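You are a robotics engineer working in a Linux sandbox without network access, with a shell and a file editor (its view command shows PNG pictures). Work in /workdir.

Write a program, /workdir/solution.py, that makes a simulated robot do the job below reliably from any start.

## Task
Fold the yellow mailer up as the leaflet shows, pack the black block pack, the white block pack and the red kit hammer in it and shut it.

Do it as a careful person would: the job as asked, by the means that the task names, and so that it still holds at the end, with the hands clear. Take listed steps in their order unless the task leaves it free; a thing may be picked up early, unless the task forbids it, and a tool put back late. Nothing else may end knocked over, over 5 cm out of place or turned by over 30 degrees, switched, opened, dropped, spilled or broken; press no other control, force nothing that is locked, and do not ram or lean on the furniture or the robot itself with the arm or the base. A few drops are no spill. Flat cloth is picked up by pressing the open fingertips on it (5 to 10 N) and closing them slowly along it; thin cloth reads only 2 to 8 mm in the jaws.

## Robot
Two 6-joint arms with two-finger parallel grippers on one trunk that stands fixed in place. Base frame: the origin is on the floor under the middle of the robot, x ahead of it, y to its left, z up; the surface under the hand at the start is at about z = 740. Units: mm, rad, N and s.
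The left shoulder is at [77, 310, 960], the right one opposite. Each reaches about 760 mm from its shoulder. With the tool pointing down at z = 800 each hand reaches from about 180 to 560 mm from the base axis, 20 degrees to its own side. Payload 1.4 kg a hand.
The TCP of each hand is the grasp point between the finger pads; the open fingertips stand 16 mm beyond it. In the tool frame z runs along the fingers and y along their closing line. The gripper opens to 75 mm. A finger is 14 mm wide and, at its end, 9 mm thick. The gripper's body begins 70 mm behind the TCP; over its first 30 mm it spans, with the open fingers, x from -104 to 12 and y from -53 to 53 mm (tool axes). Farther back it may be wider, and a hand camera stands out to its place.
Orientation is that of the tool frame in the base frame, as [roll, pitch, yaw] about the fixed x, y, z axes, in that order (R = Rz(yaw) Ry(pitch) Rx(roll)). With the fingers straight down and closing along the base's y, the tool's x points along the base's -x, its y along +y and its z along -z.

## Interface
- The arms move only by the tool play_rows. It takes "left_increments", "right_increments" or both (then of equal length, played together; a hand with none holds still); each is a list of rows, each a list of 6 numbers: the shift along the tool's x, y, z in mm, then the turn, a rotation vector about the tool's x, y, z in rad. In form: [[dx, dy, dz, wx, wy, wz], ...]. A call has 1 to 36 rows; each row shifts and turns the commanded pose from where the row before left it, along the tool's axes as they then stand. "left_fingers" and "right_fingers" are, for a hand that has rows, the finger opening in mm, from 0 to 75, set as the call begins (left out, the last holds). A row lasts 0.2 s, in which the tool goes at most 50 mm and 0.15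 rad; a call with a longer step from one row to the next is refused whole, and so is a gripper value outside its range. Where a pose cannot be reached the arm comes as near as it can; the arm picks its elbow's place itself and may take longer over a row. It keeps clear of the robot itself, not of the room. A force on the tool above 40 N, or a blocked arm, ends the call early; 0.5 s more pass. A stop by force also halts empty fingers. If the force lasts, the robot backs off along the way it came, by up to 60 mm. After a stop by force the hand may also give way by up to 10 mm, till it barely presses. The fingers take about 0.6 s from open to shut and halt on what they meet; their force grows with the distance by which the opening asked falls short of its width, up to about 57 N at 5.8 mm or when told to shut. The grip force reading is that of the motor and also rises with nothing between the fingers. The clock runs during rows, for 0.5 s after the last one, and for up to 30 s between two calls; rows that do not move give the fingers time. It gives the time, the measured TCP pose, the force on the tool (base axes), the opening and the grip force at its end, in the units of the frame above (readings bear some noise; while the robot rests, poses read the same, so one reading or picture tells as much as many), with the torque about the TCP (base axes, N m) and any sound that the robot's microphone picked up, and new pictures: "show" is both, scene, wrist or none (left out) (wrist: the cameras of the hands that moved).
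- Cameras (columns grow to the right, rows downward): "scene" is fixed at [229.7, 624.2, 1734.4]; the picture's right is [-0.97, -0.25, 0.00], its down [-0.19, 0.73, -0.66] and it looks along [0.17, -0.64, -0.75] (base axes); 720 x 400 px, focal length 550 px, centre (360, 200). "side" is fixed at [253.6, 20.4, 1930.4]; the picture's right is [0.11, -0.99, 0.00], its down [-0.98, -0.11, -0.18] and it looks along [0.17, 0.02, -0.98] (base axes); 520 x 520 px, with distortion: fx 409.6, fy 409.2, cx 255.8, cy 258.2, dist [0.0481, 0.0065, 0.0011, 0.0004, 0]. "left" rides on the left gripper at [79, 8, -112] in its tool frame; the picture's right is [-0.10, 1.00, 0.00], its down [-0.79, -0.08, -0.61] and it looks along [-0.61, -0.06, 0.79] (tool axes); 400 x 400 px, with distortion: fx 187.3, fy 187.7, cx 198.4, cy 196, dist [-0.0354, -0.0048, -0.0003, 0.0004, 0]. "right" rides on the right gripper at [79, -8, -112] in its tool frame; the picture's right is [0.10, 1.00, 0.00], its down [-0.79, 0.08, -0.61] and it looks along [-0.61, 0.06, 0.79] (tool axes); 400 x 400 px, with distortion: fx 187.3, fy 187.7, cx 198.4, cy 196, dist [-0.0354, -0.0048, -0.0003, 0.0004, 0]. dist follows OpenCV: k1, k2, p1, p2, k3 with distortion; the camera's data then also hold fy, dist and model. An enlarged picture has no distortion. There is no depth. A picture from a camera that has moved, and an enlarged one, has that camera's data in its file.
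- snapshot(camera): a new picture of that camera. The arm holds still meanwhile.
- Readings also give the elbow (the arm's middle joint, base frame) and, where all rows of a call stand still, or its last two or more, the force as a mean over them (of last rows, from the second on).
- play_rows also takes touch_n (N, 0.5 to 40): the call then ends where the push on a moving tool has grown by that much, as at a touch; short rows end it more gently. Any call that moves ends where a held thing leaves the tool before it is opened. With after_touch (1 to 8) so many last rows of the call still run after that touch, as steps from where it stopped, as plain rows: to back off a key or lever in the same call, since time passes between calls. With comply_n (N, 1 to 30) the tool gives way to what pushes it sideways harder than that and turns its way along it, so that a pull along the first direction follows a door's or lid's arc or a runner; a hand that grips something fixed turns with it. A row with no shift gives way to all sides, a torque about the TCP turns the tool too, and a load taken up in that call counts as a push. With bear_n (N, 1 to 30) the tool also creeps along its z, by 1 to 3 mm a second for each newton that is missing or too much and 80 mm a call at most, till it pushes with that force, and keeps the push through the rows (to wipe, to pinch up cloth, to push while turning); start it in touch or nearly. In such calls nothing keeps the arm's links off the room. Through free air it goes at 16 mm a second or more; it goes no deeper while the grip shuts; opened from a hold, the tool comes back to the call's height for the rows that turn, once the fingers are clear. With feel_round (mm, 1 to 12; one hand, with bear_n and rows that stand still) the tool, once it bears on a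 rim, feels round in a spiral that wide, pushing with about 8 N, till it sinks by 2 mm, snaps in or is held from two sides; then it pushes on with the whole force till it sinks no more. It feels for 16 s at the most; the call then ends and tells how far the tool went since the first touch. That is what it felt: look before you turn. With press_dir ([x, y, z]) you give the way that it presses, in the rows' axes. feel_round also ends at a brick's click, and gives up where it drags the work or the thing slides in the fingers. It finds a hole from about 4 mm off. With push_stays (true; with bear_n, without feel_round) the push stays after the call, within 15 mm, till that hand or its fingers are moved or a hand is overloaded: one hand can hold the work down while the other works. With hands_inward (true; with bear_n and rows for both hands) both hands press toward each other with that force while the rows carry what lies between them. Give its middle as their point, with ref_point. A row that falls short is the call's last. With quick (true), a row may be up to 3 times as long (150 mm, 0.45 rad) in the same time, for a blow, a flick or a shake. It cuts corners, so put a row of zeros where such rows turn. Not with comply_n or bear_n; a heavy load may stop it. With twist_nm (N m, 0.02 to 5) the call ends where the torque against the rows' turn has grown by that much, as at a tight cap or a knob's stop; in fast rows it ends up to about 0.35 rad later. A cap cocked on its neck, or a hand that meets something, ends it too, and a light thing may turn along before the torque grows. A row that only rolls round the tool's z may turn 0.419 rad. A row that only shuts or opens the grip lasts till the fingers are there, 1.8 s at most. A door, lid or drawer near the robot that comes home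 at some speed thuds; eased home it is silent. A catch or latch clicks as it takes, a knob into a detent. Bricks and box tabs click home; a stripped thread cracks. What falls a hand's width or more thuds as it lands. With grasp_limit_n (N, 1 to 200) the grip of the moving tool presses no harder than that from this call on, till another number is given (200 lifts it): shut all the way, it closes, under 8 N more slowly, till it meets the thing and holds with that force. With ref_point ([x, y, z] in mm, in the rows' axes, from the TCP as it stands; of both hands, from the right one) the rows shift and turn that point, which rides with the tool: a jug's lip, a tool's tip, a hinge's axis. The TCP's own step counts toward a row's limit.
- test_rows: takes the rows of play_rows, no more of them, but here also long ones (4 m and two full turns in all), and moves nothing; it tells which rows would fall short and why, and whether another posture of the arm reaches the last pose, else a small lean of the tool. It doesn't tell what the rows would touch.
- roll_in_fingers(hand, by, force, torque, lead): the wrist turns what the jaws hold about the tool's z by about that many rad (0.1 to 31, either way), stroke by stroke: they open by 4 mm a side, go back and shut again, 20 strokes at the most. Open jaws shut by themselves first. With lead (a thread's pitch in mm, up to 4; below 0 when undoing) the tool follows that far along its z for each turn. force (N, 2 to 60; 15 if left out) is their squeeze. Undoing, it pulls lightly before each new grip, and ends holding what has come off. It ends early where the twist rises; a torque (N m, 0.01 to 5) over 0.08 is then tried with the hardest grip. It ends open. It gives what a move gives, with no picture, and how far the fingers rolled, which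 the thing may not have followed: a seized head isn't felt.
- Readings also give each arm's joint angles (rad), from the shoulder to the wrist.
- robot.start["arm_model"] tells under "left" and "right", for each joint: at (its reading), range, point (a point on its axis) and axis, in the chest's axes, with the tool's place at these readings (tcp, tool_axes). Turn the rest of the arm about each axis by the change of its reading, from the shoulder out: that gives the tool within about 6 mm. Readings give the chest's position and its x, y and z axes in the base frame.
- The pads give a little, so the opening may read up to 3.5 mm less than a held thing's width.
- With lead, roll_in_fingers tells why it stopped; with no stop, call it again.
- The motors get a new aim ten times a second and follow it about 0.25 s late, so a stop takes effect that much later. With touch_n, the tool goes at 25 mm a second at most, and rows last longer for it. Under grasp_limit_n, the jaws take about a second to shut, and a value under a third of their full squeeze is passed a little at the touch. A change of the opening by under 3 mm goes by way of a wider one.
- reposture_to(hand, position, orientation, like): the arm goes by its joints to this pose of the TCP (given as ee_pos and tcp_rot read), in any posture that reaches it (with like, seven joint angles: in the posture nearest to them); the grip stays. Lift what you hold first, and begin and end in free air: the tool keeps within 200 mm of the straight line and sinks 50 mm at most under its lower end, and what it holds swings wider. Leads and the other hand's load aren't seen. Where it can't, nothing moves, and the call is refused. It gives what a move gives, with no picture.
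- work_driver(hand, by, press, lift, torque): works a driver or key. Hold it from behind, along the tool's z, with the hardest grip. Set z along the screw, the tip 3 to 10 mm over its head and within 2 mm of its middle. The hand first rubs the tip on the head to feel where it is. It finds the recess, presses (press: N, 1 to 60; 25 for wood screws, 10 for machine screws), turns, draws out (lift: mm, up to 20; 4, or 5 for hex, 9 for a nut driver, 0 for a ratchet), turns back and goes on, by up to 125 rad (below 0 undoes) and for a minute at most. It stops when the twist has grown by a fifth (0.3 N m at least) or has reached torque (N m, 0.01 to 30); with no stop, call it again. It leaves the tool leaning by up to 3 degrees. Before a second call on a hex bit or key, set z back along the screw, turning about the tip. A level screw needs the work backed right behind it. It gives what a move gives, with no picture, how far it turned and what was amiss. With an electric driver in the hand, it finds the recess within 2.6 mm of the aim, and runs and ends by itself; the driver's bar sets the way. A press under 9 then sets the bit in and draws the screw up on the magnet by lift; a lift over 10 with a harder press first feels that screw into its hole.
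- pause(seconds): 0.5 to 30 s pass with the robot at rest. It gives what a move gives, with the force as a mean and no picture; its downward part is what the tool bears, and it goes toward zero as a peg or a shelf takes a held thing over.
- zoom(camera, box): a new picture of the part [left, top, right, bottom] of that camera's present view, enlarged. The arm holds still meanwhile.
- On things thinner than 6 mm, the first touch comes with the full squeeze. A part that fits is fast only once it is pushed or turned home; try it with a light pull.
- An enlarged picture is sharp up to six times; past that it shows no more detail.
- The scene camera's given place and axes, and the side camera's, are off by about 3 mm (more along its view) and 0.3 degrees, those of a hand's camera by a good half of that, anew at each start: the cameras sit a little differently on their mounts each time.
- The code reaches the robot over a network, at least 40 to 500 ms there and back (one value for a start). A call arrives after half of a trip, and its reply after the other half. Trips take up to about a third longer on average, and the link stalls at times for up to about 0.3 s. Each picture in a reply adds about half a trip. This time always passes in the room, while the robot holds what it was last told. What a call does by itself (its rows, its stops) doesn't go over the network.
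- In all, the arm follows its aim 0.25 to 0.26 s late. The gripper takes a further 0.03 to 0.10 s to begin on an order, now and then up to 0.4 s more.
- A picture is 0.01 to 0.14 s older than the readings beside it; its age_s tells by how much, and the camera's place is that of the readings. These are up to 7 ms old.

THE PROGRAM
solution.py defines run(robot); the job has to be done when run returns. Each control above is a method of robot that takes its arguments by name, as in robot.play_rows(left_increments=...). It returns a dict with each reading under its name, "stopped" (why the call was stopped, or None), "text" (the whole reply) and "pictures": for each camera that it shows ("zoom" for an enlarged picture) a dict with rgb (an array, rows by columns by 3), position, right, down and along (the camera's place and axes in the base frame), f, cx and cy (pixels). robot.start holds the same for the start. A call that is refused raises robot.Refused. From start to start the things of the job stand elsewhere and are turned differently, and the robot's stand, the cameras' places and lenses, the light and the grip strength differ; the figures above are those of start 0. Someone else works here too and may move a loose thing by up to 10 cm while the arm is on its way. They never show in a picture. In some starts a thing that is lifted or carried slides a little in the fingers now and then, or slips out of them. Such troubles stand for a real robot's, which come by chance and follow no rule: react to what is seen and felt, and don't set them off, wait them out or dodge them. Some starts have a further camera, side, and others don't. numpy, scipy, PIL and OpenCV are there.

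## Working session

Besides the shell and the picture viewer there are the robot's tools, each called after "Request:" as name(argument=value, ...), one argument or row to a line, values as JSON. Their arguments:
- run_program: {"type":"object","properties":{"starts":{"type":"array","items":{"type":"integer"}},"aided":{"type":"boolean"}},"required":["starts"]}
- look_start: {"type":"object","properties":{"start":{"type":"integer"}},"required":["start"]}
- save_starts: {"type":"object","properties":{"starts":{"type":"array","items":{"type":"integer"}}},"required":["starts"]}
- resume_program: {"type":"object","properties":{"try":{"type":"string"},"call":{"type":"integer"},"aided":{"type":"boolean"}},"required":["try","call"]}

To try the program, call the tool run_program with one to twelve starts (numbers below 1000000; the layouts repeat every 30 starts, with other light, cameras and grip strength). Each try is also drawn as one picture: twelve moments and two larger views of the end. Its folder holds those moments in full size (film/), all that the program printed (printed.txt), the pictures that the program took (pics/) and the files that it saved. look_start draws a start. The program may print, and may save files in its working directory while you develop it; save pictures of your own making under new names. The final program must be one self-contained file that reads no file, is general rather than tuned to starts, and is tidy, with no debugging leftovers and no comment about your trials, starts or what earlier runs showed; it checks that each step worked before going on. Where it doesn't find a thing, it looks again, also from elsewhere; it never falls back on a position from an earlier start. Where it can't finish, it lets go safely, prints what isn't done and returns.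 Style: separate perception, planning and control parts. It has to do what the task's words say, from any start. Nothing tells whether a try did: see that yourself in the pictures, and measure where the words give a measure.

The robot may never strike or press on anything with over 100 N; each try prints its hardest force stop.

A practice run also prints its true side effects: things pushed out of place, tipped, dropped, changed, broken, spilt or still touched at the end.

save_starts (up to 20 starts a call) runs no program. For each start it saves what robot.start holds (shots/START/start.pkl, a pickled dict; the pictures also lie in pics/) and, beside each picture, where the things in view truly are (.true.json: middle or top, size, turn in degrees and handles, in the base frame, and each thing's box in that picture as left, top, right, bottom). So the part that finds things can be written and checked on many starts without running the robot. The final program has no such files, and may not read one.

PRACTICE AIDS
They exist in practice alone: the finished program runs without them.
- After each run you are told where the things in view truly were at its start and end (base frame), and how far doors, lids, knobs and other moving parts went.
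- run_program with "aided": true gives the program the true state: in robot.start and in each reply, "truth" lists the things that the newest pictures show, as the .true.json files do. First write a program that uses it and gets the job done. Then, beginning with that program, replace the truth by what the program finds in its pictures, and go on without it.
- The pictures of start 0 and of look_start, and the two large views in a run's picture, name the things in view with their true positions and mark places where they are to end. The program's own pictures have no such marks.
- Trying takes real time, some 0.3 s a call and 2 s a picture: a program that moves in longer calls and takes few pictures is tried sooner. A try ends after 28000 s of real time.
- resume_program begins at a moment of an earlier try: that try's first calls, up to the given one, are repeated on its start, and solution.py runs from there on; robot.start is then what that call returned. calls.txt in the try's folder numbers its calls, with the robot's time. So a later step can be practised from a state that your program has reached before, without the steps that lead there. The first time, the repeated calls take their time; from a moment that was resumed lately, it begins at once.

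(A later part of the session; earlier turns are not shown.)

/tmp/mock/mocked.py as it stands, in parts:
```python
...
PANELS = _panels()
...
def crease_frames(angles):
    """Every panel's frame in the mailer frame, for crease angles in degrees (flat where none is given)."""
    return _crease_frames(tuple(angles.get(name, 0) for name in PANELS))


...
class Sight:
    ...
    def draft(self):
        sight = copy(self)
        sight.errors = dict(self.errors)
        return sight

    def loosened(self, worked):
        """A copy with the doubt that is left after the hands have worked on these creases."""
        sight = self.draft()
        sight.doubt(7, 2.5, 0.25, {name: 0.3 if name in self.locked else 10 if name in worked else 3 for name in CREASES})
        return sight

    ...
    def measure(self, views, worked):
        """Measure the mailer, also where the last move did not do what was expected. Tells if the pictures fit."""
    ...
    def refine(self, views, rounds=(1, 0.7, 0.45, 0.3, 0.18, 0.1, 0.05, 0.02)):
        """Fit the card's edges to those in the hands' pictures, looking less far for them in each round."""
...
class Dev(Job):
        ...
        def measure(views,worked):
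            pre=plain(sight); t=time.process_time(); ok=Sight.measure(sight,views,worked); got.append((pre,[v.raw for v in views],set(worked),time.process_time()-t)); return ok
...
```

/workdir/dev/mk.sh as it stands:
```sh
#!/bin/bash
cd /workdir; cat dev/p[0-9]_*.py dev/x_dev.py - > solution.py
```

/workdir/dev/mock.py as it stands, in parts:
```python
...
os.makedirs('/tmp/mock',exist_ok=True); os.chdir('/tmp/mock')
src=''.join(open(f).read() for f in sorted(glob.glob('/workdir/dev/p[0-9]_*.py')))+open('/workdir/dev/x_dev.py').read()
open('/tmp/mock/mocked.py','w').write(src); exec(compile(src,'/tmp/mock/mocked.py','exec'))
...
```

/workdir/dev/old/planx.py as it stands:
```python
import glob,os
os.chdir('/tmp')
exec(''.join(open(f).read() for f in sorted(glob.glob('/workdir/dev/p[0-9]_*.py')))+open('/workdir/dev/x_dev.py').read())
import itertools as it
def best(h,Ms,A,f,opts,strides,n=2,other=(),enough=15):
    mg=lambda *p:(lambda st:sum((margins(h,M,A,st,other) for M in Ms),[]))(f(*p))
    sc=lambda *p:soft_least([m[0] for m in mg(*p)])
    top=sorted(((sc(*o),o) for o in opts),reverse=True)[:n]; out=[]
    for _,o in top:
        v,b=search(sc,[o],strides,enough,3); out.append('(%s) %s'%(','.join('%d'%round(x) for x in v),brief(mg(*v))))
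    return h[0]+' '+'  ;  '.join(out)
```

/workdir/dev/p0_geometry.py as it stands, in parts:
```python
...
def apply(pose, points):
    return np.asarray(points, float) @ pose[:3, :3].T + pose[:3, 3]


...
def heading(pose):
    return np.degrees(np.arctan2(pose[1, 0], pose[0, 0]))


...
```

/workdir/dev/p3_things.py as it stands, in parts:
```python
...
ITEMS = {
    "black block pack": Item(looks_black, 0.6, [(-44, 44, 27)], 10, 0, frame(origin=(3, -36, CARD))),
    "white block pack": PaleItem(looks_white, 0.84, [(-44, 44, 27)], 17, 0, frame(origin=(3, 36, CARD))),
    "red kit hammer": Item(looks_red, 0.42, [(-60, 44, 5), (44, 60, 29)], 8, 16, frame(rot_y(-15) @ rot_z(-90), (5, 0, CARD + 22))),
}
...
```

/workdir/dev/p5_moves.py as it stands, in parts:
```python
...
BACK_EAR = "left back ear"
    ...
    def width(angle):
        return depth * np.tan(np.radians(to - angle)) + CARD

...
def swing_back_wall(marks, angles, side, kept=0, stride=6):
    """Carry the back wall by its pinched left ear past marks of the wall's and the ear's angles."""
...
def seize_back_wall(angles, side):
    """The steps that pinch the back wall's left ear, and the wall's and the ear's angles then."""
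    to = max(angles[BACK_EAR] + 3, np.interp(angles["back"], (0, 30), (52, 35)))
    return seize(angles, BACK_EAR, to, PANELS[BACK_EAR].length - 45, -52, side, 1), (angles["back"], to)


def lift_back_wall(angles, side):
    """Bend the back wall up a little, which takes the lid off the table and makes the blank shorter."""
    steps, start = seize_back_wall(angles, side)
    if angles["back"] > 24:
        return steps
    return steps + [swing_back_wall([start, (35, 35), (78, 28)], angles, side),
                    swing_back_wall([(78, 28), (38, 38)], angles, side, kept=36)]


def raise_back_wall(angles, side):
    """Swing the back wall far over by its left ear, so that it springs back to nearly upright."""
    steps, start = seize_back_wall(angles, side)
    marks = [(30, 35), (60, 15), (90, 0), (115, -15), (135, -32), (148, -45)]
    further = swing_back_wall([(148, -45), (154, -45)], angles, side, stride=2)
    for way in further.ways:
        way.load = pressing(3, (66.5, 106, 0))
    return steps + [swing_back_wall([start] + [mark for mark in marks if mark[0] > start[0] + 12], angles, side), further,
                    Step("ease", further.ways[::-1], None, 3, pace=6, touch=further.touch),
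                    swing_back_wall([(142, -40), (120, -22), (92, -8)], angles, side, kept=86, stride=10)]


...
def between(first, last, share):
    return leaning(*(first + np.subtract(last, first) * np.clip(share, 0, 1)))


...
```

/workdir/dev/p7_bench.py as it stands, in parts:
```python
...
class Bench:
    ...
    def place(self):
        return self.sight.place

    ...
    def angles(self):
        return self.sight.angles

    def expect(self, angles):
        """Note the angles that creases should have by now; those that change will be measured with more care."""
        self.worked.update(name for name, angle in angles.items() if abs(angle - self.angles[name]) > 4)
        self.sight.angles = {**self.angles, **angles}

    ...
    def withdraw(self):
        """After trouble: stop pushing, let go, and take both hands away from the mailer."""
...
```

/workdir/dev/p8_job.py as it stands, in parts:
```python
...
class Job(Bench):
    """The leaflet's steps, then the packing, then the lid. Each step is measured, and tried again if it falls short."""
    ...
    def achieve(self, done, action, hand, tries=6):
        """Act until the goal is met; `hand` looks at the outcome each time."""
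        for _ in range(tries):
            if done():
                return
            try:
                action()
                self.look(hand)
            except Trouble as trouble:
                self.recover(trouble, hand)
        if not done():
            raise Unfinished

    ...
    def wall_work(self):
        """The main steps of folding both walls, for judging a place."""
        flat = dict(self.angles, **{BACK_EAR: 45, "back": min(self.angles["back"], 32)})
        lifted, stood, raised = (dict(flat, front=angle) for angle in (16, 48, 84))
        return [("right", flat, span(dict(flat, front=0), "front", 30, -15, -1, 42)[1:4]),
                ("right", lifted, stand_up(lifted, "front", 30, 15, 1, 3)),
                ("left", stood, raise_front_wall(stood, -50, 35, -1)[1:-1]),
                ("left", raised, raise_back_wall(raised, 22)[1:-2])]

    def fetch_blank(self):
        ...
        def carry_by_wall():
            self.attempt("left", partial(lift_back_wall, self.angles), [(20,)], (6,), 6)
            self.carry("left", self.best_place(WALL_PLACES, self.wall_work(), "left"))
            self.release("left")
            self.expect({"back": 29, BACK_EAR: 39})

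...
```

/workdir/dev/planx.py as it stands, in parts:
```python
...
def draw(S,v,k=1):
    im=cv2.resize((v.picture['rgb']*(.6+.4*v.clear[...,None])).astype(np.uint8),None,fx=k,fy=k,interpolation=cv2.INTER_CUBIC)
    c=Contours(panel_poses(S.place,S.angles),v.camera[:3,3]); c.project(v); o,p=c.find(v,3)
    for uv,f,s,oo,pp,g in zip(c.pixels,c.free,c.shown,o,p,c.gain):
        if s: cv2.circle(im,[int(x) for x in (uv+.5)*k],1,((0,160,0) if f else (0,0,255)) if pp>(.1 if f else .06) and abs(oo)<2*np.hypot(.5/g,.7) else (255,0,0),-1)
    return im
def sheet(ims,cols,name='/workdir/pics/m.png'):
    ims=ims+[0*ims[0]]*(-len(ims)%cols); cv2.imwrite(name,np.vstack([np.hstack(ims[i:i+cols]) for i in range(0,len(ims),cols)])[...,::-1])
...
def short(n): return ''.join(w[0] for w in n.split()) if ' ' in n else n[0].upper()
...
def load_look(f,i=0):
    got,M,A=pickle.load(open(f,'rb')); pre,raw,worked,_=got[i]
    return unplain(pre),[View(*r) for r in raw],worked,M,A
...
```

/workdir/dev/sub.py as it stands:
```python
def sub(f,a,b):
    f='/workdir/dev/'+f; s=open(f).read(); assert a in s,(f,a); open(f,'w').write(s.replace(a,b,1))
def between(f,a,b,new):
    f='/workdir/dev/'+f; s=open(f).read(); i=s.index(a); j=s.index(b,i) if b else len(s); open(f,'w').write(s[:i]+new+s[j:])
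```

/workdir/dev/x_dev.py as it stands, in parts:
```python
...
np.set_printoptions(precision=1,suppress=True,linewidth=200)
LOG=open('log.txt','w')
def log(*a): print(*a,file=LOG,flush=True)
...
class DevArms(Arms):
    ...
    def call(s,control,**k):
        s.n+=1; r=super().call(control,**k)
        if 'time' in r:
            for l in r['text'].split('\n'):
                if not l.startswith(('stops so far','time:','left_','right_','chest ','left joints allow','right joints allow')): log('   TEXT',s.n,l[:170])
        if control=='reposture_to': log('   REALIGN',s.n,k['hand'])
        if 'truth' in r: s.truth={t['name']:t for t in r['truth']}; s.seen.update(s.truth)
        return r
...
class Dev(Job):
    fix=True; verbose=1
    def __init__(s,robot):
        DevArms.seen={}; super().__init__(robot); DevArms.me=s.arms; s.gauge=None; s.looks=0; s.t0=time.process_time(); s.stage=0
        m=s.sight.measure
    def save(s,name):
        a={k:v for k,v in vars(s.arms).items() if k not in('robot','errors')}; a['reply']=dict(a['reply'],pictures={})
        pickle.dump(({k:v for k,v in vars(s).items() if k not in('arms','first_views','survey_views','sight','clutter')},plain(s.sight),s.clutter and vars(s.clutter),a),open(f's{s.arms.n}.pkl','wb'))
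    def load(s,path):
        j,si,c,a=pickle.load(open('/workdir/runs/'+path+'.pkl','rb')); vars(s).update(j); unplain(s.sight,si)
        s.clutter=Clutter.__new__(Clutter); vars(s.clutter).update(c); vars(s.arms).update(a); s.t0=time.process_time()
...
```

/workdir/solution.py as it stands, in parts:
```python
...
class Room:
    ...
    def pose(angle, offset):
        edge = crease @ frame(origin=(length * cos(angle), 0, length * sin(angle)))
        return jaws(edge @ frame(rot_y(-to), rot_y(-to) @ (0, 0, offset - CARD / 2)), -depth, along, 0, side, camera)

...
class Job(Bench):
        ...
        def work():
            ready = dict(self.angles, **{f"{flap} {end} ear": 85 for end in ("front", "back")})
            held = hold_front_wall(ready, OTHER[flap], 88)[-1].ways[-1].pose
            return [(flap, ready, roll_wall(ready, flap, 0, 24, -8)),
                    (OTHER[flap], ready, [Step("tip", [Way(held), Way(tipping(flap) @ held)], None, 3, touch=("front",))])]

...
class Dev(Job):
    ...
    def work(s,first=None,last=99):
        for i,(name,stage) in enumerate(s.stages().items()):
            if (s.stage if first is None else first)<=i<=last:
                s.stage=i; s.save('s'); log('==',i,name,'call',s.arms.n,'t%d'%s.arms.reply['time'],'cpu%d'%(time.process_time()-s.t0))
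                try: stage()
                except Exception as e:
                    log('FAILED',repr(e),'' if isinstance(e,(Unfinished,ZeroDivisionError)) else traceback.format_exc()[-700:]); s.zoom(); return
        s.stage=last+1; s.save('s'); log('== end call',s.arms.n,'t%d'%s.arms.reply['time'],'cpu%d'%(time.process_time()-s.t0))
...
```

```bash
cd /workdir/dev; cat > /tmp/t2.py <<'E'
exec(open('/workdir/dev/planx.py').read())
ims=[]
for f,i in (('look169',0),('look178',0)):
    S,V,W,M,A=load_look(f'/workdir/runs/090_start11/{f}.pkl',i)
    print(f,{short(n):round(a) for n,a in S.angles.items() if abs(a)>3},W,{short(n):round(a) for n,a in A.items() if abs(a)>3},S.place[:2,3],M[:2,3],heading(S.place),heading(M))
    T=S.draft(); ok=T.measure(V,W); print(ok,T.share,{short(n):round(a) for n,a in T.angles.items() if abs(a)>3})
    U=S.loosened(W); U.angles={**U.angles,**A}; print('from truth',U.refine(V),{short(n):round(a) for n,a in U.angles.items() if abs(a)>3})
    for v in V[:2]: ims.append(draw(U,v))
sheet(ims,4)
E
OMP_NUM_THREADS=1 python3 /tmp/t2.py
```

```text
look169 {'F': 86, 'B': 26, 'lfe': -13, 'lbe': 42, 'rfe': -13} {'right front ear', 'left front ear', 'front'} {'F': 82, 'B': 25, 'lfe': -15, 'lbe': 42, 'rfe': -15} [ 406.1 -217.3] [ 407.3 -219.1] 30.434856726490665 30.002568626158343
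False 0.8233995584988962 {'F': 86, 'B': 26, 'lfe': -13, 'lbe': 42, 'rfe': -13}
from truth 0.14482758620689656 {'F': 88, 'B': 33, 'L': 4, 'lfe': -9, 'lbe': 43, 'rfe': -11, 'ro': 11, 'rt': 5, 'ri': 4}
look178 {'F': 46, 'B': 26, 'lbe': 42} {'right front ear', 'left front ear', 'front'} {'F': 82, 'B': 25, 'lfe': -15, 'lbe': 42, 'rfe': -15} [ 407.3 -219.1] [ 407.3 -219.1] 30.002568626158343 30.002568626158343
True 0.5575447570332481 {'F': 94, 'B': 3, 'lfe': 30, 'lbe': 42, 'li': 17, 'rfe': 55, 'rt': 4, 'ri': 3}
from truth 0.2143864598025388 {'F': 91, 'B': 27, 'L': 4, 'lbe': 37, 'rfe': -15, 'rbe': -6}
```

View /workdir/pics/m.png

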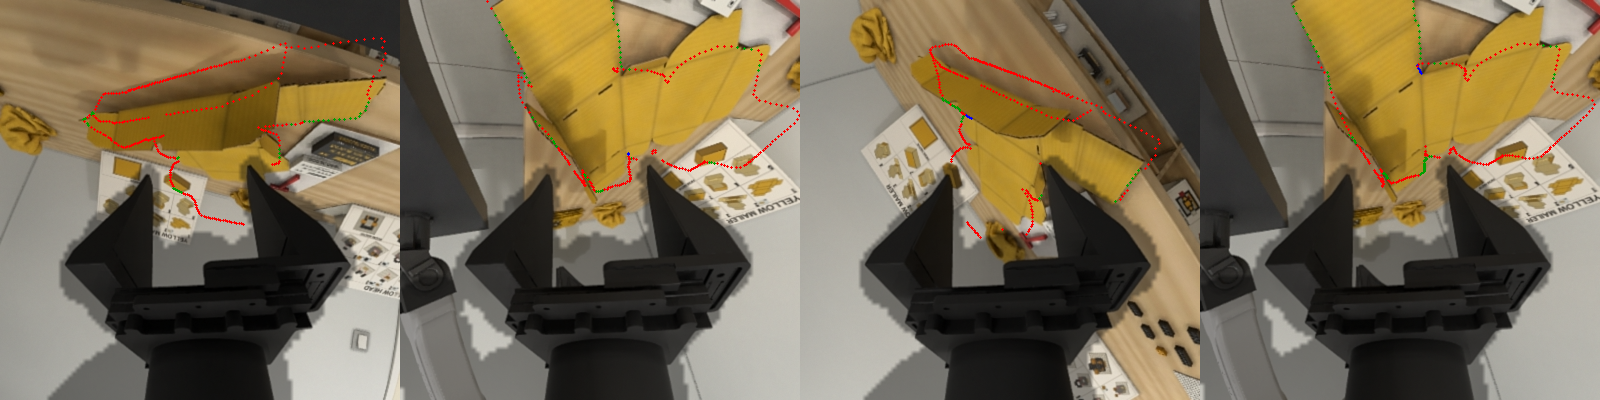

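```bash
cd /workdir/dev; cat > /tmp/t2.py <<'E'
exec(open('/workdir/dev/planx.py').read())
def com(a):
    fr=crease_frames(a); m=0; s=0
    for n,p in PANELS.items():
        c=p.corners[:,:2].astype(np.float32); M=cv2.moments(c); m+=M['m00']; s+=M['m00']*apply(fr[n],(M['m10']/M['m00'],M['m01']/M['m00'],0))
    return s/m
for b in (25,29,33,37,41): print(b,[com({'back':b,'front':f,BACK_EAR:42,'left front ear':-14,'right front ear':-14,'lid':-2})[[0,2]] for f in (47,82,90)])
E
python3 /tmp/t2.py; grep -h ' B=[23][0-9]' /workdir/runs/0{88,89,90}_start*/log.txt | grep look | cut -c1-130; grep -l 'carry l \[1[0-9][0-9]' /workdir/runs/0{88,89,90}_start*/log.txt
```

```text
25 [array([64.6, 26.7]), array([67.2, 28.2]), array([67.8, 28.3])]
29 [array([62.9, 30.1]), array([65.5, 31.5]), array([66.2, 31.6])]
33 [array([61. , 33.2]), array([63.6, 34.7]), array([64.3, 34.8])]
37 [array([58.9, 36.3]), array([61.5, 37.8]), array([62.2, 37.8])]
41 [array([56.6, 39.2]), array([59.2, 40.6]), array([59.9, 40.7])]
154 t323 look l (405,-263,27.6) 0.72  d(2,5,0.4) B=29[28] lbe=45[37]!
129 t281 look l (390,-245,26.4) 0.77  d(-6,-4,-0.3) B=28[28] lbe=38[38]
119 t245 look l (394,-262,26.0) 0.76  d(-0,1,-0.3) B=28[28] lbe=39[39]
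104 t252 look l (394,-221,28.9) 0.85  d(0,1,-0.1) B=28[28] lbe=38[38]
113 t253 look l (392,-224,32.2) 0.85  d(-2,0,-0.3) B=28[28] lbe=38[38]
105 t228 look l (397,-191,23.5) 0.90  d(-1,-0,-0.2) B=27[27] lbe=39[39]
/workdir/runs/089_start16/log.txt
/workdir/runs/089_start3/log.txt
/workdir/runs/090_start11/log.txt
/workdir/runs/090_start5/log.txt
/workdir/runs/090_start8/log.txt
```

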